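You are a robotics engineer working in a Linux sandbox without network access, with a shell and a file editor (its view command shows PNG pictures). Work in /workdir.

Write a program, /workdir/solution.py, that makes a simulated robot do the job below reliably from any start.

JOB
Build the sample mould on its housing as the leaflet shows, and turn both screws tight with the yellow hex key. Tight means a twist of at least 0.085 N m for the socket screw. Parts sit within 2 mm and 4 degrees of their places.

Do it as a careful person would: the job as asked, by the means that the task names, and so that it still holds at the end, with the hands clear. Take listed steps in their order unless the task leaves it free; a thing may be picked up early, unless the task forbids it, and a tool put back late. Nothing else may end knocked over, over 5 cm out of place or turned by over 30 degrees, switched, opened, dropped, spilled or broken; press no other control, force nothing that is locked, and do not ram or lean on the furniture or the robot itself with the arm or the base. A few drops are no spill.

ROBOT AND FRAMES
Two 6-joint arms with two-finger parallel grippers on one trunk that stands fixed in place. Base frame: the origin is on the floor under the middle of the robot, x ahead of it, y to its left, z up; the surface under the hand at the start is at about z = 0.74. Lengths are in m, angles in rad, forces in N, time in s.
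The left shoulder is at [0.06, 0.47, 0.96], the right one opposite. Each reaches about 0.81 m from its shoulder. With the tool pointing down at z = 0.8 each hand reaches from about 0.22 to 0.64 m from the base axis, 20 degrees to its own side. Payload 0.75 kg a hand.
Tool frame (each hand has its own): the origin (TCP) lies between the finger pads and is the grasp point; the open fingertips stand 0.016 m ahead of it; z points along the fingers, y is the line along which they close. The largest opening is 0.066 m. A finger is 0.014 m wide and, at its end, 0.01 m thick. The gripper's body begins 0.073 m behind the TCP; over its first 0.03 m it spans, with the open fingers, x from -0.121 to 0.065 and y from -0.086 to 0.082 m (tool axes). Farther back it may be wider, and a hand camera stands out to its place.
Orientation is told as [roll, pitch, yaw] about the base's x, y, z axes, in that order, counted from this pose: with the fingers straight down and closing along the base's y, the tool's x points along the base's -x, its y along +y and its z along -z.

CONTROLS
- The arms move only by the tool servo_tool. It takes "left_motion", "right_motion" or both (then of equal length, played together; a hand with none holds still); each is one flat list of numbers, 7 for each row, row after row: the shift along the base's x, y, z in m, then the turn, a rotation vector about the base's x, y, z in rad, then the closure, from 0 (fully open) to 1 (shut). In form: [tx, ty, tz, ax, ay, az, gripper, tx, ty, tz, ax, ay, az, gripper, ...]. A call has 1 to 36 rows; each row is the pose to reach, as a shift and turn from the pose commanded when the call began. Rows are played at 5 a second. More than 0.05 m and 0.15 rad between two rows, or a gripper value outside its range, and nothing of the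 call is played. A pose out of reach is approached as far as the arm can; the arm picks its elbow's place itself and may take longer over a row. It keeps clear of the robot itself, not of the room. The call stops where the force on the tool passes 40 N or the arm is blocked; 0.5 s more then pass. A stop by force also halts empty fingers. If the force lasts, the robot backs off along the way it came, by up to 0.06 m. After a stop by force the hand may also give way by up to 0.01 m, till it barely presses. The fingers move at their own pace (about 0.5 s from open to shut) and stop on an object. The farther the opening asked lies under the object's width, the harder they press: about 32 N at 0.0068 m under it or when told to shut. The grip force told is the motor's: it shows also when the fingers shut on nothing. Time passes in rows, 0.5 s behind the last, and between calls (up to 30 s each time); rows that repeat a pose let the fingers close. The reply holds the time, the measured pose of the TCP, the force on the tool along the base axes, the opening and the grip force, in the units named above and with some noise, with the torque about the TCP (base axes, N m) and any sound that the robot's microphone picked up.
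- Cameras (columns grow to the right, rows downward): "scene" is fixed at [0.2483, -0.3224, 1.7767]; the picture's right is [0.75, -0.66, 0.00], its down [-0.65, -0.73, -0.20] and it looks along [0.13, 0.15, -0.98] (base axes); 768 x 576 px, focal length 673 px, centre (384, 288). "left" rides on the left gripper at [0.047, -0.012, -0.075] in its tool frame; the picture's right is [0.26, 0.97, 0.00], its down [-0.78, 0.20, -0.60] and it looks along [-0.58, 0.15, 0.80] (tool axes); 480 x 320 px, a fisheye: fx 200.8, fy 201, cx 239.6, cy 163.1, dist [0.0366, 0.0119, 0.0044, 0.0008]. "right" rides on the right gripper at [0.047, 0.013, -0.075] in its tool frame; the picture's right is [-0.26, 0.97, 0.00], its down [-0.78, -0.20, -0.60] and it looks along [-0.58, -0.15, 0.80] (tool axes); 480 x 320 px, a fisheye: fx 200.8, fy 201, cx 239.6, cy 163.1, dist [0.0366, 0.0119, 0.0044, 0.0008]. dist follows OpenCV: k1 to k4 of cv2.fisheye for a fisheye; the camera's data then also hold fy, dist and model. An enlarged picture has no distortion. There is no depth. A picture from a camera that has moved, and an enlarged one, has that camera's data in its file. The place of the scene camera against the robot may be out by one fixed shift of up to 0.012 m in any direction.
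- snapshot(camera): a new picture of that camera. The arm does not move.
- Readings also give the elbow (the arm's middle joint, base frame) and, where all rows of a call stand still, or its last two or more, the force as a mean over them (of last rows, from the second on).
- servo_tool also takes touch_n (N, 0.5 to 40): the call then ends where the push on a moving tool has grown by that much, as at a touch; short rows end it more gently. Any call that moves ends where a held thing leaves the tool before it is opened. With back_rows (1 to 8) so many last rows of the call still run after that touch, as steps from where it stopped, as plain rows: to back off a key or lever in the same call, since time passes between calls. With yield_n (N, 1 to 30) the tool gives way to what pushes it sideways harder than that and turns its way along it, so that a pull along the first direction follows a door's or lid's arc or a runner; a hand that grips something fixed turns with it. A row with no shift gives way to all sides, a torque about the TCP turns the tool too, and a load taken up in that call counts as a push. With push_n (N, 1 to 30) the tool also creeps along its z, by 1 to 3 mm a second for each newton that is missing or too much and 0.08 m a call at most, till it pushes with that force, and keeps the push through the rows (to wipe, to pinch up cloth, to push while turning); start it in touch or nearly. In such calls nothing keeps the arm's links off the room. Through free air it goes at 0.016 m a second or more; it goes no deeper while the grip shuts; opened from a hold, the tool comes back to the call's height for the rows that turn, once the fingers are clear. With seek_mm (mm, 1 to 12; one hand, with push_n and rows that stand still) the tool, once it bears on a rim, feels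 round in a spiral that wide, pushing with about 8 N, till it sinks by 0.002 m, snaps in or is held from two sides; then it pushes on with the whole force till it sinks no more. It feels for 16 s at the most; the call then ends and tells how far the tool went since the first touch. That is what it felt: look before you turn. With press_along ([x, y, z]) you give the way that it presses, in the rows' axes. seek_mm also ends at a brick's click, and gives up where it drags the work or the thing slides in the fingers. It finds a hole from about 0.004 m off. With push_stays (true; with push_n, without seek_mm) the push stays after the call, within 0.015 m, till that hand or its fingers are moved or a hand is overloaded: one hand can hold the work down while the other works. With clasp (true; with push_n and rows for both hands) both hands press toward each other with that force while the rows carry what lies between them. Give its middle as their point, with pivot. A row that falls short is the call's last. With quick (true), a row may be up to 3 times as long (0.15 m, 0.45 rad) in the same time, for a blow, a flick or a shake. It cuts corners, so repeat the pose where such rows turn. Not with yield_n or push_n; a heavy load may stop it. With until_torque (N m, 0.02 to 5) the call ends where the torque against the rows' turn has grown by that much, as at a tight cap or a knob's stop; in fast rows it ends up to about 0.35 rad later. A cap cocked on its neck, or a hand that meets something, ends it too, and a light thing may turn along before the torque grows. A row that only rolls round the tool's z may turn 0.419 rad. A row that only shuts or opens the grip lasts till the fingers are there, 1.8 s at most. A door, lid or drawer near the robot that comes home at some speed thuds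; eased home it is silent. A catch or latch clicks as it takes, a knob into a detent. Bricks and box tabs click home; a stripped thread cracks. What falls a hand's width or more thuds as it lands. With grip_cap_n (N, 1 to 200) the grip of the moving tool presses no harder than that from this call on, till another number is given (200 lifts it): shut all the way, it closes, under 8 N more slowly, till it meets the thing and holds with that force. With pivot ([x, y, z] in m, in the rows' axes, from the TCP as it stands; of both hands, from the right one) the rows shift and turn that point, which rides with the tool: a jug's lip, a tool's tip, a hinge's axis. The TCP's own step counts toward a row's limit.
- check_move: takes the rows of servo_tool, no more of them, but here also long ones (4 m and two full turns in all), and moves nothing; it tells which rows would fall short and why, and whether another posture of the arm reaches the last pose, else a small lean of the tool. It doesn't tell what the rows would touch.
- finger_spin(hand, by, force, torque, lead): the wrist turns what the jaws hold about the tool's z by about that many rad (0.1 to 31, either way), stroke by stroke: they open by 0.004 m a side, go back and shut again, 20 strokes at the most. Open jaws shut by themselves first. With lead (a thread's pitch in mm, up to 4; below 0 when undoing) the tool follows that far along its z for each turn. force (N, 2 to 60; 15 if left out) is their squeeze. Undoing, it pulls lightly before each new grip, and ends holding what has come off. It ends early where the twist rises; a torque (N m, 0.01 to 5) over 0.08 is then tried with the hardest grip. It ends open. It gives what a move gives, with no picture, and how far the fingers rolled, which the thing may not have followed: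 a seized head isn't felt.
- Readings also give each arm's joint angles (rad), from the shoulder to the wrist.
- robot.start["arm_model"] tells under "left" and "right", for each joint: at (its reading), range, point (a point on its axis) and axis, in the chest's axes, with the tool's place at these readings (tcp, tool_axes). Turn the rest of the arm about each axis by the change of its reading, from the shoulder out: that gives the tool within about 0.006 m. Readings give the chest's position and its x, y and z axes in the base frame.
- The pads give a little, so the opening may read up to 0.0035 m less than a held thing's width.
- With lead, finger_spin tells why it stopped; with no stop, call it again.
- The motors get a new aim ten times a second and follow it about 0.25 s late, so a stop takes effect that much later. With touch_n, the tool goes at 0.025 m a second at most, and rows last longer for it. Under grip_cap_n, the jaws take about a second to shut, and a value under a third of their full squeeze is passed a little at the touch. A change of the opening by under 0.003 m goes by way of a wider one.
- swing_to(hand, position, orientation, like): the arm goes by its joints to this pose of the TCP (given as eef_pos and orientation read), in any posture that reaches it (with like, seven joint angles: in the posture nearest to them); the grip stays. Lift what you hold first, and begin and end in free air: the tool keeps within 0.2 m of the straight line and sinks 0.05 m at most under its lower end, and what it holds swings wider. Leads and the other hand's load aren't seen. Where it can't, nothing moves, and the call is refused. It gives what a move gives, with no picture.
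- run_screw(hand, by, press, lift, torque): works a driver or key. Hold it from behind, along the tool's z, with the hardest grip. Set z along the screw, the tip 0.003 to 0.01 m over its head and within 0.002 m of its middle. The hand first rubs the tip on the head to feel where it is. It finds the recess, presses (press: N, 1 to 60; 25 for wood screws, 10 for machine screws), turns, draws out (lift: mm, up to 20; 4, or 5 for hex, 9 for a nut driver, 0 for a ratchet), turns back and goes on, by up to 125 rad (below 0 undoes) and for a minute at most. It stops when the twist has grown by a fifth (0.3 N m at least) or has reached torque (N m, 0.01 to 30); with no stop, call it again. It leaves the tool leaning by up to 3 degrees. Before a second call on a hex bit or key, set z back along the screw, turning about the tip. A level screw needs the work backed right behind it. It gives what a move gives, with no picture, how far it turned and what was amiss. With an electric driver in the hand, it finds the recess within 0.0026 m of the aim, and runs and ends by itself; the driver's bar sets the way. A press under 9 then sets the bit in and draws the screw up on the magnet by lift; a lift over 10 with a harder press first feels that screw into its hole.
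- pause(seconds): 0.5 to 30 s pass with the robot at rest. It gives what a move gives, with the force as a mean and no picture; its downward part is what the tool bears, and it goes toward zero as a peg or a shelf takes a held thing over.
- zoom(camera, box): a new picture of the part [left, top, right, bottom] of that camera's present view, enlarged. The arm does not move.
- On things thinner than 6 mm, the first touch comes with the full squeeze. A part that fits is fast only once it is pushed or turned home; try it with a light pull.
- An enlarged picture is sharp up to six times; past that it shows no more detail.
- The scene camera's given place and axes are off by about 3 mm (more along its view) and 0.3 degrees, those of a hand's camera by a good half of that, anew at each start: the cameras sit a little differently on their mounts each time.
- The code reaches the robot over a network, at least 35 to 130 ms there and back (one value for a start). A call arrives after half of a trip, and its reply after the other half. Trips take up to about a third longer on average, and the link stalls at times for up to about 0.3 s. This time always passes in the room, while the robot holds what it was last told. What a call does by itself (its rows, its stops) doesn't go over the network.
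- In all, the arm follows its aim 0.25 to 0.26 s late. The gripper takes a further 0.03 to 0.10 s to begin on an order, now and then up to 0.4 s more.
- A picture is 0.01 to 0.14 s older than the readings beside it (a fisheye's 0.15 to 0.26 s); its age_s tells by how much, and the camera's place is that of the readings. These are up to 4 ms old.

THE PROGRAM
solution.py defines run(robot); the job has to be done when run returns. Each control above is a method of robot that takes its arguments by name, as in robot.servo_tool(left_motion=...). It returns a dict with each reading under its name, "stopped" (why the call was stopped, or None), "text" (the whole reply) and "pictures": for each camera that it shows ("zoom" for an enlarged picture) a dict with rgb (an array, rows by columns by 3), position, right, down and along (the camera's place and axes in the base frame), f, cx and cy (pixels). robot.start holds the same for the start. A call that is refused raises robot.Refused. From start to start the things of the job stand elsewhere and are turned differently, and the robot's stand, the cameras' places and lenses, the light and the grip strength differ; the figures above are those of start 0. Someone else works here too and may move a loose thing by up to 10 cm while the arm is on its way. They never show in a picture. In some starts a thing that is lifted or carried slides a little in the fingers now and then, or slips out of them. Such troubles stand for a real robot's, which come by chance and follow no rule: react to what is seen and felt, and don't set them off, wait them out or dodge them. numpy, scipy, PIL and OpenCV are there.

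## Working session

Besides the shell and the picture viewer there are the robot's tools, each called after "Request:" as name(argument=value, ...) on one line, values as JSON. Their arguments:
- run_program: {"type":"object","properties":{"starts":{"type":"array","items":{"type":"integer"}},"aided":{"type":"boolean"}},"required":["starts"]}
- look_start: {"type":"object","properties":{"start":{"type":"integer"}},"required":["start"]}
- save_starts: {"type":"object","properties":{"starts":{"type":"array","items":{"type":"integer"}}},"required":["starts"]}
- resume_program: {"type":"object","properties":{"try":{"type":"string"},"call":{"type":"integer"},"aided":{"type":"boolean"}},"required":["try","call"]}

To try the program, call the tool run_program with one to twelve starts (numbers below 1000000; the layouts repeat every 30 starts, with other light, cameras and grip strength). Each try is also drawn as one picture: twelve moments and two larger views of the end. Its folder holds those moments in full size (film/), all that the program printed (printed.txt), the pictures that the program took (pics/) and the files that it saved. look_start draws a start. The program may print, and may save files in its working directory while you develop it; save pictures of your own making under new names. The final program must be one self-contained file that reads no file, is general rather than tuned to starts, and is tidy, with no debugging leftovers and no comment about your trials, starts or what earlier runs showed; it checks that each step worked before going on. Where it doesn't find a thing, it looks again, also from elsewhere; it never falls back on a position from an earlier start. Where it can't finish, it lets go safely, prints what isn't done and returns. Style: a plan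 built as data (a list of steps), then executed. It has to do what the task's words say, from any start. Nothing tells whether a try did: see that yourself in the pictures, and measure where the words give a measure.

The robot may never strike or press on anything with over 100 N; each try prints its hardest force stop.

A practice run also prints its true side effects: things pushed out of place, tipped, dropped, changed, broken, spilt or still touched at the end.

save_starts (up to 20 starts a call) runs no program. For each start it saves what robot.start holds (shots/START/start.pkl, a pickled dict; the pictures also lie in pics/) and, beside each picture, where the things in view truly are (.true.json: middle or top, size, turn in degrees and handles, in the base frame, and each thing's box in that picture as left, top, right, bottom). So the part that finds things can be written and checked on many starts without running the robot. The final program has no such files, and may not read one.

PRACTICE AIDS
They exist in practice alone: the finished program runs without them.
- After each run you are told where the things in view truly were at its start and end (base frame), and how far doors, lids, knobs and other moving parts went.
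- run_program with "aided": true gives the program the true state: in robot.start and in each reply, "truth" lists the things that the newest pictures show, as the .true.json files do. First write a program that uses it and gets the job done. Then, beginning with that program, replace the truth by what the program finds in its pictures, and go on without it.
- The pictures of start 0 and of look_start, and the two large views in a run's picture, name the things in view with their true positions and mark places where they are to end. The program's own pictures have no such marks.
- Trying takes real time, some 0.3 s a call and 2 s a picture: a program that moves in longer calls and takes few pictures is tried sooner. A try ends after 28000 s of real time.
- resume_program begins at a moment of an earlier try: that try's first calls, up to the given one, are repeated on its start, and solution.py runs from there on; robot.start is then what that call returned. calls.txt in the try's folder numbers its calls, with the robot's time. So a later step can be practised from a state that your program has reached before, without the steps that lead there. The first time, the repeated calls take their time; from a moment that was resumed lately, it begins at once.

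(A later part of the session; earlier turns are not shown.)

```bash
cd /workdir; cat src/k_build.py src/d_things.py src/e_belief.py
```

```text
# ---------------------------------------------------------------- building

# A part's place in the housing's axes, and the heights of its foot at which it meets something on its way; in mm.
Seat = namedtuple('Seat', 'kind x z gates within')
SEATED = spread_of((0.4, 0.4, 0.15), (0.3, 0.3, 0.6))
DROPPED_IN = spread_of((0.6, 0.6, 1.2), (1.2, 1.2, 0.8))


def place_of(seat, above=0):
    return pose(np.array([seat.x, 0, seat.z + above]) * MM)


class Builder(Handler):
    """Sets parts into the mould."""

    def __init__(self, robot):
        super().__init__(robot)
        self.seat, self.filled = None, []

    def seat_stations(self, seat, thing):
        """Where a part may be let go: in its place or, well down on the guide posts, a little above it."""
        obstacles = self.obstacles([thing], 0)
        return [Station(self.arms, seat.kind, self.housing.world @ place_of(seat, drop), obstacles,
                        (seat.gates[0] - seat.z - drop + 14) * MM, (7, 4), 0.35 * drop, weight=2, lifted=False)
                for drop in (0, 8, 16, 26) if drop == 0 or seat.z + drop < seat.gates[-1] - 20]

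    def bring_nearer(self, seat):
        """One move that brings a part nearer to this seat. If it ends with the part in hand, return the last hop."""
        things = [thing for thing in self.loose() if thing.kind == seat.kind]
        if not things:
            raise Trouble(f'no {seat.kind} is to be seen')
        chains = [(thing, self.chain_to(thing, self.seat_stations(seat, thing))) for thing in things if not self.burdens(thing)]
        chains = [(thing, chain) for thing, chain in chains if chain]
        if not chains:
            return self.make_way(things[0])
        thing, chain = min(chains, key=lambda option: option[1][0].cost)
        self.pick(thing, chain[0])
        return chain[0] if len(chain) == 1 else self.put(thing, chain[0])

    def fetch(self, seat):
        """Take up a part for this seat, by way of the table if need be; return its last hop."""
        for _ in range(10):
            with suppress(Changed):
                hop = self.bring_nearer(seat)
                if hop:
                    return hop
        raise Trouble(f'the {seat.kind} does not come within reach')

    def base_of(self, seat):
        return self.all_of('key stand')[0] if seat.kind == 'key' else self.housing

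    def post_helper(self, arm, marks, poses):
        """Let the other hand look on, out of the way of these poses."""
        postures = [arm.q] + [q for q in map(arm.joints_for, poses) if q is not None]
        T = self.vantage(arm.other, marks, [body for q in postures for body in arm.bodies(q, loaded=False)])
        if T is not None and T is not arm.other.T:
            rows = self.free_route(arm.other, arm.other.joints_for(T))
            if rows is not None:
                self.go(arm.other, rows)

    def watch(self, arm, things, points, sure):
        """Measure things with every camera that sees these points."""
        arm.other.rest()
        views = [self.hand_view(arm, points)]
        if in_sight(self.scene.world[:3, 3], points, [], self.screens()).mean() > 0.3:
            views.append(self.scene_view(points))
        if np.abs(arm.other.fisheye(points).mean(0) / arm.other.lens[2] - 0.5).max() < 0.35:
            views.append(self.hand_view(arm.other, points))
        if arm.held:
            self.check_hold(arm.held, views)
        fit = self.study(views, things, sure)
        if not fit:
            raise Trouble(f'the {sure[0].kind} is not seen where it should be')
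        return fit

    def watch_seat(self, arm, thing, seat):
        base = self.base_of(seat)
        around = box_corners((seat.x - 35, seat.x + 35), (-27, 27), (seat.gates[0] - 15, seat.gates[0] + 5))
        points = np.vstack([thing.corners, carry(base.world, around * MM)])
        fit = self.watch(arm, [t for t in self.things if t is thing or base in t.lineage()], points, [thing])
        for earlier in self.filled if seat.kind == 'pin' or seat.kind == 'retainer plate' and arm.held else ():
            pin = self.occupant(earlier)
            if earlier.kind == 'pin' and pin and pin is not thing and fit.seen.get(pin, 0) > 40 and fit.quality([pin]) < 0.25:
                self.forget(pin)
                self.seat = earlier
                raise Trouble('a pin no longer stands in its place')

    def occupant(self, seat):
        return next((t for t in self.all_of(seat.kind) if t.parent is self.housing and abs(t.T[0, 3] / MM - seat.x) < 8), None)

    def mount(self, seat):
        """Fill this seat, and first any earlier one that has lost its part."""
        for each in [earlier for earlier in self.filled if not self.occupant(earlier)] + [seat]:
            self.seat = each
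            self.find(each.kind)
            self.fill(each)
        self.filled.append(seat)

    def fill(self, seat):
        thing = self.occupant(seat)
        if thing:
            hop = self.revisit(thing, seat)
        else:
            hop = self.fetch(seat)
            thing = hop.arm.held
            twin = inv(hop.give.station.T) @ hop.give.T @ inv(hop.take.T) @ hop.take.station.T
            insertion = Insertion(self, hop, seat, place_of(seat) @ twin)
            insertion.approach()
            insertion.run()
        for _ in range(3):
            if self.seated(hop.arm, thing, seat):
                return
            hop = hop._replace(take=hop.give)
            self.take_hold(thing, hop)
            insertion = Insertion(self, hop, seat, place_of(seat))
            hop.arm.glide(insertion.aim(insertion.height + 2), free=False)
            insertion.run()
        raise Trouble(f'the {seat.kind} does not come to rest in its place')

    def revisit(self, thing, seat):
        """Bring the hands back to a seat, one of them ready to take the part in it."""
        hop = min((station.best() for station in self.seat_stations(seat, thing)), key=lambda option: option[0])[1]
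        if hop is None:
            raise Trouble(f'no hand reaches the place of the {seat.kind}')
        self.open_hand(hop.arm, hop.take.opening)
        self.travel(hop.arm, shifted(hop.take.tool, UP * hop.take.station.lift))
        self.post_helper(hop.arm, thing.corners, [hop.take.tool])
        return hop

    def seated(self, arm, thing, seat):
        """Look whether a part that was let go lies in its place."""
        try:
            self.watch_seat(arm, thing, seat)
        except Trouble:
            if self.seat is seat:
                self.forget(thing)
            raise
        step = gap(place_of(seat), thing.T)
        log('seated', seat.kind, mmdeg(step))
        if step[2] > 1.6 * MM or norm(step[3:5]) > (8 if seat.kind == 'screw' else 3) * DEG:
            return False
        thing.T = shifted(place_of(seat), step[:3] * [1, 1, 0])
        self.belief.enter(thing, SEATED)
        return True

    def look_into_seat(self):
        """A part that was lost over the mould may have fallen into its place."""
        seat = self.seat
        lost = [at for kind, at in self.letdowns[-1:] if seat and kind == seat.kind and kind in self.missing()]
        if lost and not self.occupant(seat) and norm((lost[0] - self.housing.middle)[:2]) < 0.08:
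            thing = self.add(seat.kind, place_of(seat), DROPPED_IN)
            thing.parent = self.housing
            try:
                self.watch_seat(self.revisit(thing, seat).arm, thing, seat)
            except Trouble:
                self.things.remove(thing)


class Insertion:
    """Lowers a held thing to its goal, which is told in the axes of the housing or of the key's stand.

    From the height of free fall down it is guided on all sides, and may be let go if the hand gets no lower.
    """

    def __init__(self, cell, hop, seat, goal):
        self.cell, self.hop, self.arm, self.thing, self.seat, self.goal = cell, hop, hop.arm, hop.arm.held, seat, goal
        self.foot = carry(inv(goal), np.array([seat.x, 0, seat.z]) * MM)
        self.base, self.aside = cell.base_of(seat), np.zeros(2)
        drop = (inv(self.base.world) @ hop.give.station.T)[2, 3] / MM - seat.z
        self.floor = seat.z + (drop + 2 if drop > 4 else 0)
        self.free_fall = min(self.floor + 12, seat.gates[-1] - 4)

    def aim(self, height):
        T = shifted(self.goal, np.r_[self.aside, height - self.seat.z] * MM)
        return self.base.world @ T @ inv(self.thing.T)

    @property
    def height(self):
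        return carry(inv(self.base.world) @ self.thing.world, self.foot)[2] / MM

    def measure(self):
        cell, arm = self.cell, self.arm
        cell.watch_seat(arm, self.thing, self.seat)
        room = cell.obstacles().room([(arm.shape, self.aim(self.free_fall))], 0)
        log('  room', round(room / MM, 1))
        if self.seat.kind != 'key' and (room < -1.5 * MM or cell.has_slid(arm, self.hop, 0.012, 20 * DEG)):
            raise Trouble(f'the {self.thing.kind} has slid in the fingers')

    def lower(self):
        """Go down, slowly and only when well aimed at each gate, till the part stops; is it home?"""
        arm, seat, point, stalls = self.arm, self.seat, carry(self.thing.T, self.foot), 0
        for count in range(50):
            height = self.height
            gates = [gate for gate in seat.gates if gate < height + 2]
            ahead = height - max(gates + [self.floor])
            astray = norm(arm.miss(self.aim(height), point)[:2]) / MM - seat.within - 0.02 * count
            log('  lower', round(height, 1), mmdeg(arm.miss(self.aim(height), point)), arm.wrench[:3], stalls)
            if height < self.floor - 0.3 or stalls > (3 if height < self.floor + 1.5 else 4):
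                break
            step = min(2.5, ahead + 1 - 1.5 * astray) if gates and ahead > 0.5 and not stalls else 2.5 + 1.5 * stalls
            if ahead > 7 and not stalls:
                arm.step_to(arm.joints_for(self.aim(height - min(ahead - 4, 9))), free=False)
            else:
                dither = 0.8 * MM * heading(2.4 * count) * (stalls > 0 and height > self.floor + 2)
                arm.creep(shifted(self.aim(height - step), dither), point)
            stalls = stalls + 1 if step > (2 if ahead > 1 else 1) and height - self.height < 0.3 else 0
        return self.height < self.floor + 2.8

    def approach(self):
        arm, seat = self.arm, self.seat
        self.cell.travel(arm, self.aim(seat.gates[0] + 14))
        corners = SHAPES[seat.kind].corners
        half = np.abs(corners[corners[:, 2] < 0.03, :2]).max(0) / MM + 2
        marks = box_corners(seat.x + half[0] * np.array([-1, 0, 1]), (-half[1], half[1]), (seat.gates[0] + 2,))
        self.cell.post_helper(arm, carry(self.base.world, marks * MM), [self.aim(self.floor)])
        self.measure()
        arm.glide(self.aim(seat.gates[0] + 3.5), 0.006)

    def feel_way_in(self):
        for attempt in range(12):
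            self.measure()
            with suppress(Stopped):
                if self.lower():
                    return
            log(' STUCK', self.height)
            if attempt and self.height < self.free_fall:
                return
            self.aside = 0.45 * np.sqrt(attempt) * heading(2.4 * attempt)[:2]
            self.arm.glide(self.aim(self.height + 3.5), free=False)
        raise Trouble(f'the {self.thing.kind} does not go in')

    def run(self):
        """Set the thing in and let go; after trouble, draw it back out."""
        try:
            self.feel_way_in()
        except Trouble:
            if not self.arm.emptied and self.height < self.seat.gates[0] + 5:
                self.arm.glide(self.aim(self.seat.gates[0] + 10), 0.008, free=False)
            raise
        if self.seat.kind == 'key':
            self.cell.release(self.arm, self.hop, self.base, self.goal, IN_STAND)
        else:
            self.cell.release(self.arm, self.hop, self.base, place_of(self.seat), DROPPED_IN)


class Thing(Node):
    def __init__(self, kind, T):
        super().__init__(T, shape=SHAPES[kind])
        self.kind, self.fixed = kind, kind in FURNITURE

    @property
    def middle(self):
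        return carry(self.world, self.shape.middle)

    @property
    def corners(self):
        return carry(self.world, self.shape.corners)

    @property
    def leans(self):
        return self.kind in BLOCKS and abs(self.world[2, 2]) < np.cos(3 * DEG)


class Obstacles:
    """Bodies to keep clear of, and the table."""

    def __init__(self, bodies, table=TABLE):
        self.bodies, self.table = [(shape, T, inv(T)) for shape, T in bodies], table
        corners = [carry(T, shape.corners) for shape, T in bodies]
        self.low = np.array([c.min(0) for c in corners]).reshape(-1, 3)
        self.high = np.array([c.max(0) for c in corners]).reshape(-1, 3)

    def room(self, bodies, within):
        """How near these bodies come to an obstacle, up to a limit."""
        for shape, T in bodies:
            corners, back = carry(T, shape.corners), inv(T)
            low, high = corners.min(0), corners.max(0)
            within = min(within, low[2] - self.table)
            reach = max(within, 0)
            for k in np.flatnonzero(((self.low < high + reach) & (self.high > low - reach)).all(1)):
                other, place, other_back = self.bodies[k]
                within = min(within, other.distance(carry(other_back @ T, shape.skeleton), reach),
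                             shape.distance(carry(back @ place, other.skeleton), reach))
        return within


# ---------------------------------------------------------------- what is known, and how well

class Belief:
    """The joint covariance of all poses and of the arms' errors: an extended Kalman filter."""

    def __init__(self):
        self.P = np.zeros((0, 0))
        self.slots = {}

    def enter(self, node, spread):
        """Start afresh with this node."""
        if node not in self.slots:
            self.slots[node] = slice(len(self.P), len(self.P) + len(spread))
            self.P = block_diag(self.P, spread)
        self.fade(node, np.zeros(len(spread)), spread)

    def loosen(self, node, spread):
        self.fade(node, np.ones(len(spread)), spread)

    def fade(self, node, kept, spread):
        slot = self.slots[node]
        self.P[slot] *= kept[:, None]
        self.P[:, slot] *= kept
        self.P[slot, slot] += spread

    def sensitivity(self, nodes):
        G = np.zeros((6 * len(nodes), len(self.P)))
        for k, node in enumerate(nodes):
            G[6 * k:6 * k + 6, self.slots[node]] = node.sensitivity()
        return G

    def spread(self, nodes):
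        G = self.sensitivity(nodes)
        return G @ self.P @ G.T + 1e-12 * np.eye(len(G))

    def fit(self, views, things, blockers=()):
        nodes = [n for node in list(things) + [view.node for view in views] for n in node.lineage()]
        free = [node for node in dict.fromkeys(nodes) if node in self.slots]
        return Fit(views, things, free, self.spread(free), blockers)

    def absorb(self, fit):
        """Take over a fit's result, and what follows from it for everything else."""
        offset = fit.offset()
        fit.undo()
        gain = np.linalg.solve(fit.prior, self.sensitivity(fit.free) @ self.P).T
        self.P -= gain @ (fit.prior - fit.covariance) @ gain.T
        self.P = (self.P + self.P.T) / 2
        for node, slot in self.slots.items():
            node.correct(gain[slot] @ offset)
```

```bash
cd /workdir; cat src/h_grips.py src/f_arm.py
```

```text
# ---------------------------------------------------------------- choosing grips

# Two faces to press on: their heading, distance, half length and heights, and how low the fingertips may end.
Pinch = namedtuple('Pinch', 'turn width half heights lows')
Grip = namedtuple('Grip', 'T width cost')
Hop = namedtuple('Hop', 'arm width take give choice cost')
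Stop = namedtuple('Stop', 'station T tool opening')

PINCHES = {
    'ejector plate': [Pinch(0, 50, 50, (0, 10), (2,))],
    'retainer plate': [Pinch(0, 50, 50, (0, 10), (2,))],
    'core plate': [Pinch(0, 50, 70, (0, 20), (4, 10))],
    'cavity plate': [Pinch(0, 50, 70, (0, 20), (4, 10))],
    'insert': [Pinch(0, 32, 23, (0, 16), (3, 9.5)), Pinch(90, 46, 16, (0, 16), (3,))],
    'bush': [Pinch(0, 26, 27, (11.5, 19.2), (13,)), Pinch(90, 54, 13, (11.5, 19.2), (9, 13))],
    'pin': [Pinch(0, 6, 0, (5, 71), (14, 24, 34, 46))],
    'spring': [Pinch(0, 19.6, 0, (0, 29), (4, 11, 17))],
    'screw': [Pinch(0, 10, 0, (14, 20), (10, 12.5))],
    'key': [Pinch(0, 16, 35, (84, 104), ())],
}
PAD_POINTS = np.array([(x, 0, z) for x in range(-5, 8) for z in range(-5, 16)]) * MM
FINGERTIP = np.array([2, 0, 15]) * MM
HOP_COST = 5.0
HEAVY = ('core plate', 'cavity plate')
HEAVY_REACH = 0.635


@lru_cache(None)
def grips_of(kind):
    """The tool's poses against a part that hold it well, each with a cost."""
    if kind == 'key':
        return [Grip(tool_pose(UP * 0.096, 0, tilt * DEG) @ pose(-UP * 0.003), 0.016, 0) for tilt in range(0, 70, 5)]
    grips, part = {}, Obstacles([(SHAPES[kind], np.eye(4))], -1)
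    for pinch, tilt in product(PINCHES[kind], np.arange(-60, 91, 10) * DEG):
        offsets = (0, -4.5, 4.5) if kind == 'screw' else [x for x in (0, -12, 12, -24, 24) if abs(x) <= pinch.half / 2]
        for low, offset, depth in product(pinch.lows, offsets, (4,) if pinch.half else (11, 5, 1, -2)):
            tip = np.array([offset + depth * np.sin(tilt), 0, low + 7 * abs(np.sin(tilt)) + 1]) * MM
            T = tool_pose(tip, 0, tilt) @ pose(-FINGERTIP)
            x, _, z = carry(T, PAD_POINTS).T / MM
            touch = (np.abs(x) <= max(pinch.half, 1)) & (z >= pinch.heights[0]) & (z <= pinch.heights[1])
            T = flat((0, 0, 0), pinch.turn * DEG) @ T
            hand = hand_shape(round(pinch.width) + 6, 1)
            if touch.sum() > 3 and part.room([(hand, T)], 0.003) > 0.0022:
                lever = np.hypot(x[touch].std(), z[touch].std())
                cost = (2.5 / lever) ** 2 + (x[touch].mean() / 12) ** 2 + (low / 40) ** 2 * (kind == 'pin')
                cost += (kind == 'screw') * abs(offset) * 0.6
                grips[tuple(np.round(T / (2 * MM)).ravel())] = Grip(T, pinch.width * MM, cost)
    return list(grips.values())


@lru_cache(None)
def snatches_of(kind):
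    """More grips, for a part that has tumbled: from either side, and also across two of its edges."""
    grips, pinch = list(grips_of(kind)), PINCHES[kind][0]
    middle, thickness = np.mean(pinch.heights), np.ptp(pinch.heights)
    part = Obstacles([(SHAPES[kind], np.eye(4))], -1)
    for roll, tilt, offset, depth in product(np.array([-30, -15, 15, 30]) * DEG, (-40, -20, 0, 20, 40), (-0.5, 0, 0.5), (3, 7)):
        width = pinch.width * np.cos(roll) + thickness * abs(np.sin(roll))
        low = middle - abs(pinch.width * abs(np.sin(roll)) - thickness * np.cos(roll)) / 2 - depth
        T = tool_pose(np.array([offset * pinch.half, 0, low + 3 * abs(np.sin(tilt * DEG))]) * MM, 0, tilt * DEG)
        T = turned(T @ pose(-FINGERTIP), (roll, 0, 0), UP * middle * MM)
        if part.room([(hand_shape(round(width) + 6, 1), T)], 0.003) > 0.002:
            grips.append(Grip(T, width * MM, 2 + 8 * abs(roll) + 6 / depth + (offset * pinch.half / 15) ** 2))
    return grips + [grip._replace(T=flip_of(kind) @ grip.T) for grip in grips]


@lru_cache(None)
def rakes_of(kind, quarter, skew):
    """The tool's poses with both fingertips behind one side of a plate, square to it but for the skew."""
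    rakes, part = [], Obstacles([(SHAPES[kind], np.eye(4))], -1)
    opening, angle = 44 if quarter % 2 else 20, quarter * np.pi / 2 + skew * DEG
    hand = hand_shape(opening, 1)
    for yaw, tilt in product((0, np.pi), np.arange(-40, 51, 10) * DEG):
        T = tool_pose((0, 0, 0), yaw + angle, tilt)
        T[2, 3] = SHAPES[kind].corners[:, 2].max() - 7 * MM - carry(T, hand.solids[1].corners)[:, 2].min()
        while part.room([(hand, T)], 0.003) < 0.003:
            T = shifted(T, heading(angle) * MM)
        rakes.append(Grip(T, opening * MM, 2 * tilt ** 2))
    return rakes


def twins_of(kind, T):
    """The poses in which a part looks as it does in this one. A round one that lies gets a level y axis."""
    count = 2 if PINCHES[kind][0].half else 24
    first = np.arctan2(T[2, 1], T[2, 0]) if count > 2 and abs(T[2, 2]) < 0.95 else 0
    spins = [flat((0, 0, 0), first + 2 * np.pi * k / count) for k in range(count)]
    if kind == 'spring':
        spins += [turned(S, S[:3, 1] * np.pi, SHAPES[kind].middle) for S in spins]
    return T @ np.array(spins)


def strain(arm, tools):
    """How awkward these poses of the tool are for the arm; infinite where it can't take them."""
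    q = arm.chain.postures(nudged(np.eye(4), -np.r_[arm.errors[6:9], 0, 0, 0]) @ tools)
    reach = (arm.chain.upper + arm.chain.fore) * np.cos((q[..., 2] - arm.chain.crook) / 2)
    room = arm.chain.room(q - arm.errors[:6])
    cost = (np.maximum(reach - 0.52, 0) / 0.035) ** 2 + (np.maximum(0.7 - q[..., 4], 0) / 0.2) ** 2
    cost += (np.maximum(0.4 - room, 0) / 0.2) ** 2 + 6 * (room < 0.1) + (1 + tools[..., 2, 2]) * 1.5
    for T in arm.mishaps:
        alike = (tools[..., :3, :3] * T[:3, :3]).sum((-1, -2)) > 2.85
        cost += 2.0 * (alike & (np.linalg.norm(tools[..., :2, 3] - T[:2, 3], axis=-1) < 0.04))
    return np.where((reach < 0.598) & (room > 0.03) & (q[..., 4] > 0.2), cost, np.inf)


class Station:
    """A pose in which a part is taken or put, and what each grip of each arm costs there.

    The costs are hopeful at first; check() adds what the things round about have to say.
    The hand may slide along the table before it lifts. A hand that only pushes has its grips told one by one.
    """

    def __init__(self, arms, kind, T, obstacles, lift, spares=(14, 7), extra=0.0, weight=1, lifted=True,
                 slide=0 * UP, grips=None, pushing=False):
        self.arms, self.grips, self.T, self.shape = arms, grips or grips_of(kind), T, SHAPES[kind]
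        self.obstacles, self.lift, self.spares, self.slide = obstacles, lift, spares, slide
        self.poses = T[None] if pushing else twins_of(kind, T)
        self.tools = self.poses[:, None] @ np.array([grip.T for grip in self.grips])
        solids = hand_shape(min(66, round(PINCHES[kind][0].width) + spares[-1]), 1).solids
        fingers, body = (self.tools[..., 2, :3] @ np.vstack([solid.corners for solid in part]).T
                         + self.tools[..., 2, 3:] - TABLE for part in (solids[:4], solids[4:]))
        above = (fingers.min(-1) > 0.8 * MM) & (body.min(-1) > 8 * MM)
        self.cost = np.full((2,) + above.shape, np.inf)
        for cost, arm in zip(self.cost, arms):
            low = self.tools[above]
            out = np.linalg.norm((low[:, :3, 3] + slide - arm.chain.shoulder)[:, :2], axis=1)
            heavy = np.where(lifted & (kind in HEAVY) & (out > HEAVY_REACH), np.inf, 0)
            cost[above] = extra + heavy + weight * np.maximum(strain(arm, low), strain(arm, pose(UP * lift) @ low))
        self.least = self.cost.min(1).ravel()
        self.stops = {}

    def room(self, arm, tool, opening, slide):
        hand, room = hand_shape(round(opening / MM), arm.sign), 0.006
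        for begin, way in ((0 * UP, slide), (slide, UP * self.lift)):
            for share in np.linspace(0, 1, int(norm(way) / 0.016) + 2) if way.any() else ():
                room = self.obstacles.room([(hand, shifted(tool, begin + share * way))], room)
                if room < 1.2 * MM:
                    return room
        return room

    def check(self, choice):
        """The best way to take this arm and grip here, or None if the check has changed its cost."""
        side, g = divmod(choice, len(self.grips))
        index = side, self.cost[side, :, g].argmin(), g
        if index in self.stops:
            return self.stops[index]
        arm, tool, width = self.arms[side], self.tools[index[1:]], self.grips[g].width
        q, options = arm.joints_for(tool), [(np.inf, 0)]
        shut, hand = self.room(arm, tool, width - MM, self.slide), hand_shape(round(width / MM) + 8, arm.sign)
        rises = Obstacles([(self.shape, self.T)], 0).room([(hand, shifted(tool, UP * self.lift * k)) for k in (0.4, 1)], MM) > 0
        if shut > 1.2 * MM and rises and q is not None and self.obstacles.room(arm.bodies(q)[1:3], 0.01) >= 0.01:
            for k, spare in enumerate(self.spares):
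                opening = min(WIDEST, width + spare * MM)
                room = min(shut, self.room(arm, tool, opening, 0 * UP))
                options.append((1.5 * k + ((0.006 - room) / 0.003) ** 2 if room > 1.2 * MM else np.inf, opening))
        cost, opening = min(options)
        self.cost[index] += cost
        self.least = self.cost.min(1).ravel()
        self.stops[index] = Stop(self, self.poses[index[1]], tool, opening)
        return None

    def stop_for(self, choice):
        """The checked way to take this arm and grip here, or None if there is none."""
        stop = None
        while stop is None and np.isfinite(self.least[choice]):
            stop = self.check(choice)
        return stop

    def best(self):
        """The lowest cost of a grip here, and its hop."""
        while True:
            costs = self.least + np.tile([grip.cost for grip in self.grips], 2)
            choice = costs.argmin()
            if costs[choice] == np.inf:
                return np.inf, None
            stop = self.check(choice)
            if stop:
                return costs[choice], self.hop(choice, stop, stop, costs[choice])

    def hop(self, choice, take, give, cost):
        side, g = divmod(choice, len(self.grips))
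        return Hop(self.arms[side], self.grips[g].width, take, give, choice, cost)


def cheapest_chain(source, relays, goals, limit=60.0):
    """The cheapest hops from the source to a goal, by way of two relays at most; None if there are none."""
    stations = relays + goals
    gripping = np.tile([grip.cost for grip in source.grips], 2) + HOP_COST
    for _ in range(4000):
        least = np.array([station.least for station in stations])
        holding, layers, best = source.least + gripping, [], (limit, None, None)
        for hop in range(3 if relays else 1):
            choices = (holding + least).argmin(1)
            arrived = (holding + least).min(1)
            goal = len(relays) + arrived[len(relays):].argmin()
            best = min(best, (arrived[goal], hop, goal), key=lambda option: option[0])
            leaving = (arrived[:, None] + least + gripping)[:max(len(relays), 1)]
            layers.append((choices, leaving.argmin(0)))
            holding = leaving.min(0)
        cost, last, end = best
        if last is None:
            return None
        chain = []
        for hop in range(last, -1, -1):
            choice = layers[hop][0][end]
            begin = layers[hop - 1][1][choice] if hop else None
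            take, give = (stations[begin] if hop else source).check(choice), stations[end].check(choice)
            chain.insert(0, source.hop(choice, take, give, cost))
            end = begin
        if all(hop.take and hop.give for hop in chain):
            return chain
    return None


# ---------------------------------------------------------------- the arms

WIDEST = 0.066
ERROR_SIZES = np.r_[np.array([0.7, 0.7, 0.7, 1.0, 3.0, 3.0]) * DEG, np.ones(3) * 8 * MM]
WOBBLE = np.r_[np.ones(3) * 1.0 * MM, np.ones(3) * 0.3 * DEG]
JITTER = np.r_[np.ones(3) * 0.1 * MM, np.ones(3) * 0.05 * DEG]
AIM_WEIGHTS = np.array([1, 1, 0.4, 0.025, 0.025, 0.025])
SAG = np.array([0, 50, 22, 75, 40, 0]) * 1e-3
GIVE = np.array([9, 4.6, 4, 12.5, 11.3, 50]) * 1e-3
STICKING = np.array([3, 10, 10.5, 3.5, 5, 4]) * 1e-3
JOINT_COSTS = np.array([0.1, 0.05, 0.05, 0.14, 0.14, 0.03])
CREEP_SHARES = np.array([0.85, 0.8, 0.7, 0.6, 0.6, 0.6])
CREEP_STEPS = np.array([0.5, 1.2, 1.65, 2, 2, 2]) * 1e-3


class Trouble(Exception):
    """A step went wrong in a way that another go may mend."""


class Stopped(Trouble):
    """The robot ended a move early."""


class Arm(Node):
    """One arm; the node is the pose where its tool truly is.

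    The errors are the offsets of the six joints, the shift of the arm's base, and a rest that
    changes with the posture. The joints stick and sag, so each one is commanded beyond its aim.
    """

    def __init__(self, robot, side, belief):
        super().__init__(np.eye(4))
        self.robot, self.side, self.belief = robot, side, belief
        self.sign = 1 if side == 'left' else -1
        self.chain = Chain(robot.start['arm_model'][side], np.array(robot.start['chest position']))
        self.errors = np.zeros(15)
        self.learnt, self.urge, self.restless = np.zeros((2, 6)), np.zeros(6), False
        self.opening, self.held, self.gripped, self.other = WIDEST, None, 0.0, None
        self.press, self.hop, self.mishaps = 0.0, None, []
        self.q = self.command = np.array(robot.start[side + '_joint angles'])[Chain.REAL]
        belief.enter(self, np.diag(np.r_[ERROR_SIZES, WOBBLE] ** 2))
        self.sense(robot.start)
        picture = robot.start['pictures'][side]
        self.camera = Node(inv(self.T) @ camera_pose(picture), self)
        self.lens = picture['f'], np.array([picture['cx'], picture['cy']]), np.array(picture['rgb'].shape[1::-1])
        belief.enter(self.camera, spread_of((2, 2, 3), 0.2))

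    def true_pose(self, q):
        return nudged(shifted(self.chain.fk(q + self.errors[:6]), self.errors[6:9]), self.errors[9:])

    def joints_for(self, T):
        """The joint readings at which the tool is truly at this pose, or None."""
        q = self.chain.ik(shifted(nudged(T, -self.errors[9:]), -self.errors[6:9]))
        return None if q is None else q - self.errors[:6]

    def sensitivity(self):
        G = np.c_[self.chain.jacobian(self.q + self.errors[:6]), np.eye(6)[:, :3], np.eye(6)]
        return block_diag(self.T[:3, :3].T, self.T[:3, :3].T) @ G

    def correct(self, step):
        self.errors += step
        self.T = self.true_pose(self.q)

    def sense(self, reply):
        axes = Rotation.from_euler('xyz', reply[self.side + '_orientation']).as_matrix() @ TOOL_DOWN
        coarse = np.array(reply[self.side + '_joint angles'])[Chain.REAL]
        q = self.chain.ik(pose(reply[self.side + '_eef_pos'], axes))
        q = coarse if q is None or np.abs(q - coarse).max() > 0.1 else q
        kept = np.exp(-norm(q - self.q) / 0.6)
        self.errors[9:] *= kept
        self.belief.fade(self, np.r_[np.ones(9), np.full(6, kept)],
                         np.diag(np.r_[np.zeros(9), WOBBLE ** 2 * (1 - kept ** 2) + JITTER ** 2]))
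        self.q, self.T = q, self.true_pose(q)
        self.width = reply[self.side + '_grip_width']
        self.wrench = np.r_[reply[self.side + '_wrist_force'], reply[self.side + '_torque']]
        self.shape = hand_shape(round(self.width / MM), self.sign)

    def call(self, control, **arguments):
        reply = getattr(self.robot, control)(**arguments)
        self.sense(reply)
        self.other.sense(reply)
        self.restless, self.urge = True, np.zeros(6)
        return reply

    def rest(self):
        """Take the strain off the joints, which would go on creeping towards their commands."""
        if self.restless:
            self.swing(self.q - self.band(self.q).mean(0))
            self.restless = False

    def bodies(self, q=None, loaded=True):
        """The shapes of the hand, of the two links and of the load, each with its pose."""
        q = self.q if q is None else q
        T, (_, points, axes) = self.true_pose(q), self.chain.frames(q)
        found = [(self.shape, T)]
        for a, b in (points[1:3], points[2:4]):
            along = unit(b - a)
            found.append((LINK_SHAPE, pose(a, np.c_[np.cross(axes[1], along), axes[1], along])))
        return found + ([(self.held.shape, T @ self.held.T)] if self.held and loaded else [])

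    def band(self, q):
        """By how much each joint ends beyond its command when it turns forward (first row) and backward."""
        T, points, axes = self.chain.frames(q)
        lever, outer = (np.cross(at - points, axes)[:, 2] for at in ((T[:3, 3] + points[3]) / 2, T[:3, 3]))
        load = (WEIGHTS.get(self.held.kind, 0) if self.held else 0) - self.press
        middle = SAG * lever + GIVE * outer * load
        half = STICKING * (1 + np.array([0, 2.3 * lever[1] + 0.16 * outer[1] * load, 0, 0, 0, 0]))
        return np.array([middle - half, middle + half]) + self.learnt

    def play(self, commands, openings=None, **stops):
        """Send joint commands as rows of poses."""
        openings = [self.opening] * len(commands) if openings is None else openings
        rows, last = [], self.command
        for command, opening in zip(commands, openings):
            step = gap(self.chain.fk(last), self.chain.fk(command))
            count = 1 + int(max(norm(step[:3]) / 0.044, norm(step[3:]) / 0.14))
            rows += [(last + (command - last) * (k + 1) / count, opening) for k in range(count)]
            last = command
        for first in range(0, len(rows), 36):
            begin = self.chain.fk(self.command)
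            motion = [np.r_[gap(begin, self.chain.fk(command)), np.clip(1 - opening / WIDEST, 0, 1)]
                      for command, opening in rows[first:first + 36]]
            self.command, self.opening = rows[first:first + 36][-1]
            self.check(self.call('servo_tool', **{self.side + '_motion': np.concatenate(motion).tolist()}, **stops))

    def swing(self, command):
        """Send one joint command. This is far more exact than a row."""
        T = self.chain.fk(command)
        try:
            reply = self.call('swing_to', hand=self.side, position=T[:3, 3].tolist(),
                              orientation=Rotation.from_matrix(T[:3, :3] @ TOOL_DOWN).as_euler('xyz').tolist(),
                              like=np.insert(command, 2, 0).tolist())
        except self.robot.Refused:
            return self.play([command])
        self.command = command
        self.check(reply)

    @property
    def emptied(self):
        return self.held is not None and self.width < self.gripped - 1.8 * MM

    def check(self, reply):
        if reply['stopped']:
            self.command = self.q
            self.learnt[:] = 0
        if self.emptied:
            raise Trouble(f'the {self.held.kind} has left the {self.side} hand')
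        if reply['stopped']:
            raise Stopped(f'the {self.side} hand was stopped: {reply["stopped"]}')

    def commands_for(self, path):
        """The commands that give these joint readings, and which way each joint turns last (or 0)."""
        lag, anchor, ways, commands = self.q - self.command, self.q, np.zeros(6), []
        for q in path:
            turning = np.abs(q - anchor) > 0.3e-3
            ways = np.where(turning, np.sign(q - anchor), ways)
            anchor = np.where(turning, q, anchor)
            command = q - np.where(ways == 0, lag, np.where(ways > 0, *self.band(q)))
            command[2] = max(command[2], self.chain.crook + 0.08)
            commands.append(command)
        return commands, ways

    def follow(self, path, **stops):
        """Go through these joint readings, one to a row."""
        self.learnt *= 0.5
        self.play(self.commands_for(path)[0], **stops)

    def step_to(self, q, free=True):
        """One short move. In free air, learn from where the joints end."""
        before = self.q
        (command,), ways = self.commands_for([q])
        slack = command - (q - before) - self.command
        if np.abs(q - before).max() > 8e-3 and np.abs(slack).max() > 12e-3:
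            self.swing(self.command + 0.85 * slack)
        self.swing(command)
        if free:
            stuck = (self.q - before) * ways < np.minimum(0.3 * np.abs(q - before), 1.5e-3)
            news = (self.q - q) * np.abs(ways) - stuck * ways * 0.05 * np.ptp(self.band(q), axis=0)
            self.learnt += np.where(ways > 0, [news, 0.3 * news], [0.3 * news, news])
            self.learnt = np.clip(self.learnt, -0.02, 0.02)

    def line_to(self, T, stride):
        """The joint readings along a straight line, so many metres apart."""
        step = gap(self.T, T)
        count = 1 + int(max(norm(step[:3]) / stride, norm(step[3:]) / (4 * stride)))
        path = [self.joints_for(between(self.T, T, (k + 1) / count)) for k in range(count)]
        if any(q is None for q in path) or np.abs(np.diff([self.q] + path, axis=0)).max() > 1.5:
            raise Trouble(f'the {self.side} hand cannot reach that far')
        return path

    def glide(self, T, stride=0.025, free=True):
        for q in self.line_to(T, stride):
            self.step_to(q, free)

    def miss(self, T, point):
        return np.r_[carry(T, point) - carry(self.T, point), gap(self.T, T)[3:]]

    def creep(self, T, point):
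        """One step of a slow servo that brings a point of the tool to its place in this pose."""
        A = self.chain.jacobian(self.q + self.errors[:6], point) * AIM_WEIGHTS[:, None]
        step = np.linalg.solve(A.T @ A + np.diag(JOINT_COSTS ** 2), A.T @ (self.miss(T, point) * AIM_WEIGHTS))
        urge = np.clip(np.where(step * self.urge > 0, self.urge + 0.28 * step, 1e-6 * step), -0.012, 0.012)
        band = self.band(self.q)
        lead = CREEP_SHARES * np.ptp(band, axis=0) / 2 * np.clip(step / CREEP_STEPS, -1, 1)
        self.swing(self.q - band.mean(0) + lead + 0.52 * step + urge)
        self.urge = urge

    def settle(self, T, point, sideways, height, tries=8):
        """Creep till the point is within so many mm of its place."""
        for _ in range(tries):
            miss = self.miss(T, point) / MM
            if norm(miss[:2]) < sideways and abs(miss[2]) < height:
                return
            self.creep(T, point)

    def grip(self, opening, pace=0.008):
        """Open or shut the fingers, by so many metres a row."""
        self.rest()
        count = int(np.clip(abs(opening - self.width) / pace, 1, 8))
        self.play([self.command] * (count + 2), list(np.linspace(self.width, opening, count + 1)[1:]) + [opening] * 2)
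        return self.width

    def fisheye(self, points, T=None):
        """Where points lie in the hand camera's picture."""
        f, centre, _ = self.lens
        local = carry(inv((self.T if T is None else T) @ self.camera.T), points)
        aside = np.linalg.norm(local[:, :2], axis=1, keepdims=True) + 1e-9
        angle = np.arctan2(aside, local[:, 2:])
        return centre + f * angle * (1 + 0.04 * angle ** 2) * local[:, :2] / aside
```

```bash
cd /workdir; cat t4.py s2.py t7.py | head -150; cat src/a_kin.py | sed -n 1,155p
```

```text
from dev import *
import os; os.chdir('/tmp'); exec(open('/workdir/src/y_dev.py').read()); os.chdir('/workdir')
print=_print; log=print if "-v" in sys.argv else (lambda *a: None); sys.argv=[a for a in sys.argv if a!="-v"]
SEATS=[s.arguments[0] for s in PLAN[4:16]]
class Fake:
    def __init__(s,n):
        s.start=pickle.load(open(f'shots/{n}/start.pkl','rb')); s.Refused=Exception
        tr={}
        for f in glob.glob(f'shots/{n}/pics/*.true.json'):
            d=json.load(open(f)); d=d if isinstance(d,list) else d.get('things',d)
            for t in d: tr[(t['name'],tuple(t['centre']))]=t
        s.start['truth']=list(tr.values())
if __name__=='__main__':
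  for n in map(int,sys.argv[1:]):
    print('=== start',n)
    cell=Fitter(Fake(n)); from_truth(cell)
    for seat in SEATS:
        th=[t for t in cell.all_of(seat.kind) if t.parent is None]
        if not th: continue
        cell.chain_to(th[0],cell.seat_stations(seat,th[0]))
        th[0].parent=cell.housing; th[0].T=pose(np.array([seat.x,0,seat.z])*MM)
from dev import *
S=(34,67,98,132,163,195,226,258,30,92,134)
def load(s):
    d=pickle.load(open(sorted(glob.glob(f'runs/*_start{s}/scan.pkl'))[-1],'rb'))
    big=cv2.resize(np.asarray(d['whole']['rgb'])[...,:3],None,fx=4,fy=4,interpolation=cv2.INTER_CUBIC)
    for (u,v),p in d['tiles']:
        part=big[4*v:4*v+576,4*u:4*u+768]; tile=np.asarray(p['rgb'])[...,:3]
        part[:]=np.clip(tile*np.median((part[::8,::8]+1.)/(tile[::8,::8]+1.)),0,255)
    w=d['whole']; d['big']=dict(w,rgb=big,f=4*w['f'],cx=4*w['cx'],cy=4*w['cy'])
    return d
if __name__=='__main__':
    st={}
    for s in S:
        d=load(s); p=d['big']; v=View(p,Node(camera_pose(p)))
        g=np.array([(x,y,TABLE) for x in np.arange(.33,.65,.02) for y in np.arange(-.4,.3,.02)]); px=v.project(g)[0]; tab=np.median(v.colours(px[v.inside(px)]),0)
        pin=max((t['centre'] for t in d['truth'] if t['name']=='ejector pin'),key=lambda c:c[1]); o=np.array([pin[0],pin[1],TABLE])
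        T=d['truth']+[dict(name=k,centre=o+dd,size=sz,yaw=-90) for k,dd,sz in (('housing',(.17,-.205,.012),(.2,.09,.01)),('rack',(0,-.055,.008),(.14,.03,.01)),('stand',(.09,-.585,.02),(.03,.03,.03)),('key',(.09,-.585,.1),(.06,.01,.01)))]
        for t in T:
            pts=carry(flat(t['centre'],t['yaw']*DEG),box_corners((-1,0,1),(-1,1),(-.5,1))*np.array(t['size'])*.3); px=v.project(pts)[0]
            if not v.inside(px).all(): continue
            r=np.log((v.colours(px)+10)/(tab+10)); a=np.c_[r[:,0]-(r[:,1]+r[:,2])/2,(r[:,1]-r[:,2])*.866]; m=np.median(a,0)
            st.setdefault(t['name'],[]).append(f'{np.arctan2(m[1],m[0])/DEG:.0f}/{norm(m):.2f}/{np.median(r.mean(1)):.1f}')
        print(s,tab,[t['foot_top_z'][0] for t in d['truth'] if t['name']=='ejector pin'],[(t['tilt'],t['foot_top_z']) for t in d['truth'] if t['name']=='sprue bush'])
    for k,x in st.items(): print(k,' '.join(x[:11]))
from t4 import *
for n in map(int,sys.argv[1:]):
    cell=Fitter(Fake(n)); from_truth(cell); out=[]
    if n==16: cell.things=[t for t in cell.things if t.kind!='pin']
    for seat in SEATS:
        th=[t for t in cell.all_of(seat.kind) if t.parent is None]
        if not th: continue
        t0=time.process_time()
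        c=cell.chain_to(th[0],cell.seat_stations(seat,th[0])); pre=''
        if not c and 'plate' in seat.kind:
            h,end=cell.best_shove(th[0])
            if h:
                pre=f'shove '; th[0].T=end; c=cell.chain_to(th[0],cell.seat_stations(seat,th[0]))
        out.append(seat.kind[:3]+':'+pre+('NONE' if not c else ''.join(h.arm.side[0] for h in c)+('S' if c[0].take.station.slide.any() else '')+f'{np.arccos(-c[-1].give.tool[2,2])/DEG:.0f}/{c[0].cost:.0f}'+'^'*int(((c[-1].give.station.T[2,3]-TABLE)/MM-seat.z+1)/8)))
        th[0].parent=cell.housing; th[0].T=place_of(seat)
    print(n,np.round(cell.housing.middle[:2],2),' '.join(out),flush=True)
from collections import namedtuple
from contextlib import suppress
from functools import cached_property, lru_cache
from itertools import groupby, product

import cv2
import numpy as np
from scipy.linalg import block_diag
from scipy.spatial import ConvexHull
from scipy.spatial.transform import Rotation

# ---------------------------------------------------------------- rigid motions

UP = np.array([0.0, 0.0, 1.0])
TOOL_DOWN = np.diag([-1.0, 1.0, -1.0])
MM = 0.001
DEG = np.pi / 180


def rot(vector):
    return cv2.Rodrigues(np.asarray(vector, float).reshape(3, 1))[0]


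def rotvec(matrix):
    return Rotation.from_matrix(matrix[:3, :3]).as_rotvec()


def pose(position=(0, 0, 0), axes=None):
    T = np.eye(4)
    T[:3, 3] = position
    if axes is not None:
        T[:3, :3] = axes
    return T


def flat(position, yaw):
    return pose(position, rot(UP * yaw))


def inv(T):
    return pose(-T[:3, :3].T @ T[:3, 3], T[:3, :3].T)


def carry(T, points):
    return np.asarray(points, float) @ T[:3, :3].T + T[:3, 3]


def shifted(T, shift):
    return pose(T[:3, 3] + shift, T[:3, :3])


def turned(T, vector, about):
    R = rot(vector)
    return pose(about + R @ (T[:3, 3] - about), R @ T[:3, :3])


def between(A, B, share):
    turn = rotvec(B[:3, :3] @ A[:3, :3].T)
    return pose(A[:3, 3] + share * (B[:3, 3] - A[:3, 3]), rot(turn * share) @ A[:3, :3])


def gap(A, B):
    """The shift and the turn that lead from A to B, as one vector of six."""
    return np.r_[B[:3, 3] - A[:3, 3], rotvec(B[:3, :3] @ A[:3, :3].T)]


def nudged(T, step):
    return pose(T[:3, 3] + step[:3], rot(step[3:]) @ T[:3, :3])


def norm(v):
    return float(np.linalg.norm(v))


def unit(v):
    return np.asarray(v, float) / max(norm(v), 1e-12)


def wrap(angle, period=2 * np.pi):
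    return (angle + period / 2) % period - period / 2


def yaw_of(T):
    return np.arctan2(T[1, 0], T[0, 0])


def tilt_of(T):
    return np.arccos(np.clip(T[2, 2], -1, 1))


def heading(angle):
    return np.array([np.cos(angle), np.sin(angle), 0.0])


# ---------------------------------------------------------------- kinematics

class Chain:
    """Forward and inverse kinematics of one arm, built from the robot's arm model."""

    REAL = [0, 1, 3, 4, 5, 6]

    def __init__(self, model, chest):
        points = np.array(model['point'])[self.REAL] + chest
        self.limits = np.array(model['range'])[self.REAL]
        self.sign = np.sign(model['axis'][0][2])
        self.shoulder = points[1]
        self.upper = norm(points[2] - points[1])
        self.fore = norm(points[4] - points[2])
        self.hand = norm(np.array(model['tcp']) + chest - points[4])
        arm = points[2] - points[1]
        outward = heading(self.sign * model['at'][0])
        self.crook = np.arctan2(arm @ outward, arm[2]) - model['at'][1]

    def frames(self, q):
        """The tool's pose and, for each joint, a point on its axis and the axis."""
        R1 = rot(UP * self.sign * q[0])
        side = R1[:, 1]
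        elbow = self.shoulder + self.upper * (rot(side * (q[1] + self.crook)) @ UP)
        R3 = R1 @ rot([0, q[1] + q[2], 0])
        wrist = elbow + self.fore * R3[:, 2]
        R4 = R3 @ rot([0, 0, self.sign * q[3]])
        R5 = R4 @ rot([0, q[4], 0])
        R6 = R5 @ rot([0, 0, self.sign * q[5]])
        points = np.array([self.shoulder, self.shoulder, elbow, wrist, wrist, wrist])
        axes = np.array([UP * self.sign, side, side, self.sign * R3[:, 2], R4[:, 1], self.sign * R5[:, 2]])
        return pose(wrist + self.hand * R6[:, 2], R6), points, axes

    def fk(self, q):
        return self.frames(q)[0]

    def jacobian(self, q, point=(0, 0, 0)):
        T, points, axes = self.frames(q)
        return np.vstack([np.cross(axes, carry(T, point) - points).T, axes.T])

    def postures(self, poses):
        """Joint angles with the elbow up and the wrist unflipped, for any array of poses; NaN beyond reach."""
        d = np.moveaxis(poses[..., :3, 3] - self.hand * poses[..., :3, 2] - self.shoulder, -1, 0)
        cosine = ((d ** 2).sum(0) - self.upper ** 2 - self.fore ** 2) / (2 * self.upper * self.fore)
        bend = np.arccos(np.where(np.abs(cosine) < 1, cosine, np.nan))
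        swing = np.arctan2(d[1], d[0])
        lean = np.arctan2(np.hypot(d[0], d[1]), d[2]) - np.arctan2(
            self.fore * np.sin(bend), self.upper + self.fore * cosine)
        x, y, z = np.moveaxis(poses[..., :3, :3], (-2, -1), (0, 1))
        x, y = np.cos(swing) * x + np.sin(swing) * y, np.cos(swing) * y - np.sin(swing) * x
        x, z = np.cos(lean + bend) * x - np.sin(lean + bend) * z, np.sin(lean + bend) * x + np.cos(lean + bend) * z
        return np.stack([self.sign * swing, lean - self.crook, bend + self.crook, self.sign * np.arctan2(y[2], x[2]),
                         np.arccos(np.clip(z[2], -1, 1)), self.sign * np.arctan2(z[1], -z[0])], -1)

    def ik(self, T):
        q = self.postures(T)
        return None if np.isnan(q).any() else q

    def room(self, q):
        """How far the nearest joint is from its end."""
        return np.minimum(q - self.limits[:, 0], self.limits[:, 1] - q).min(-1)
```

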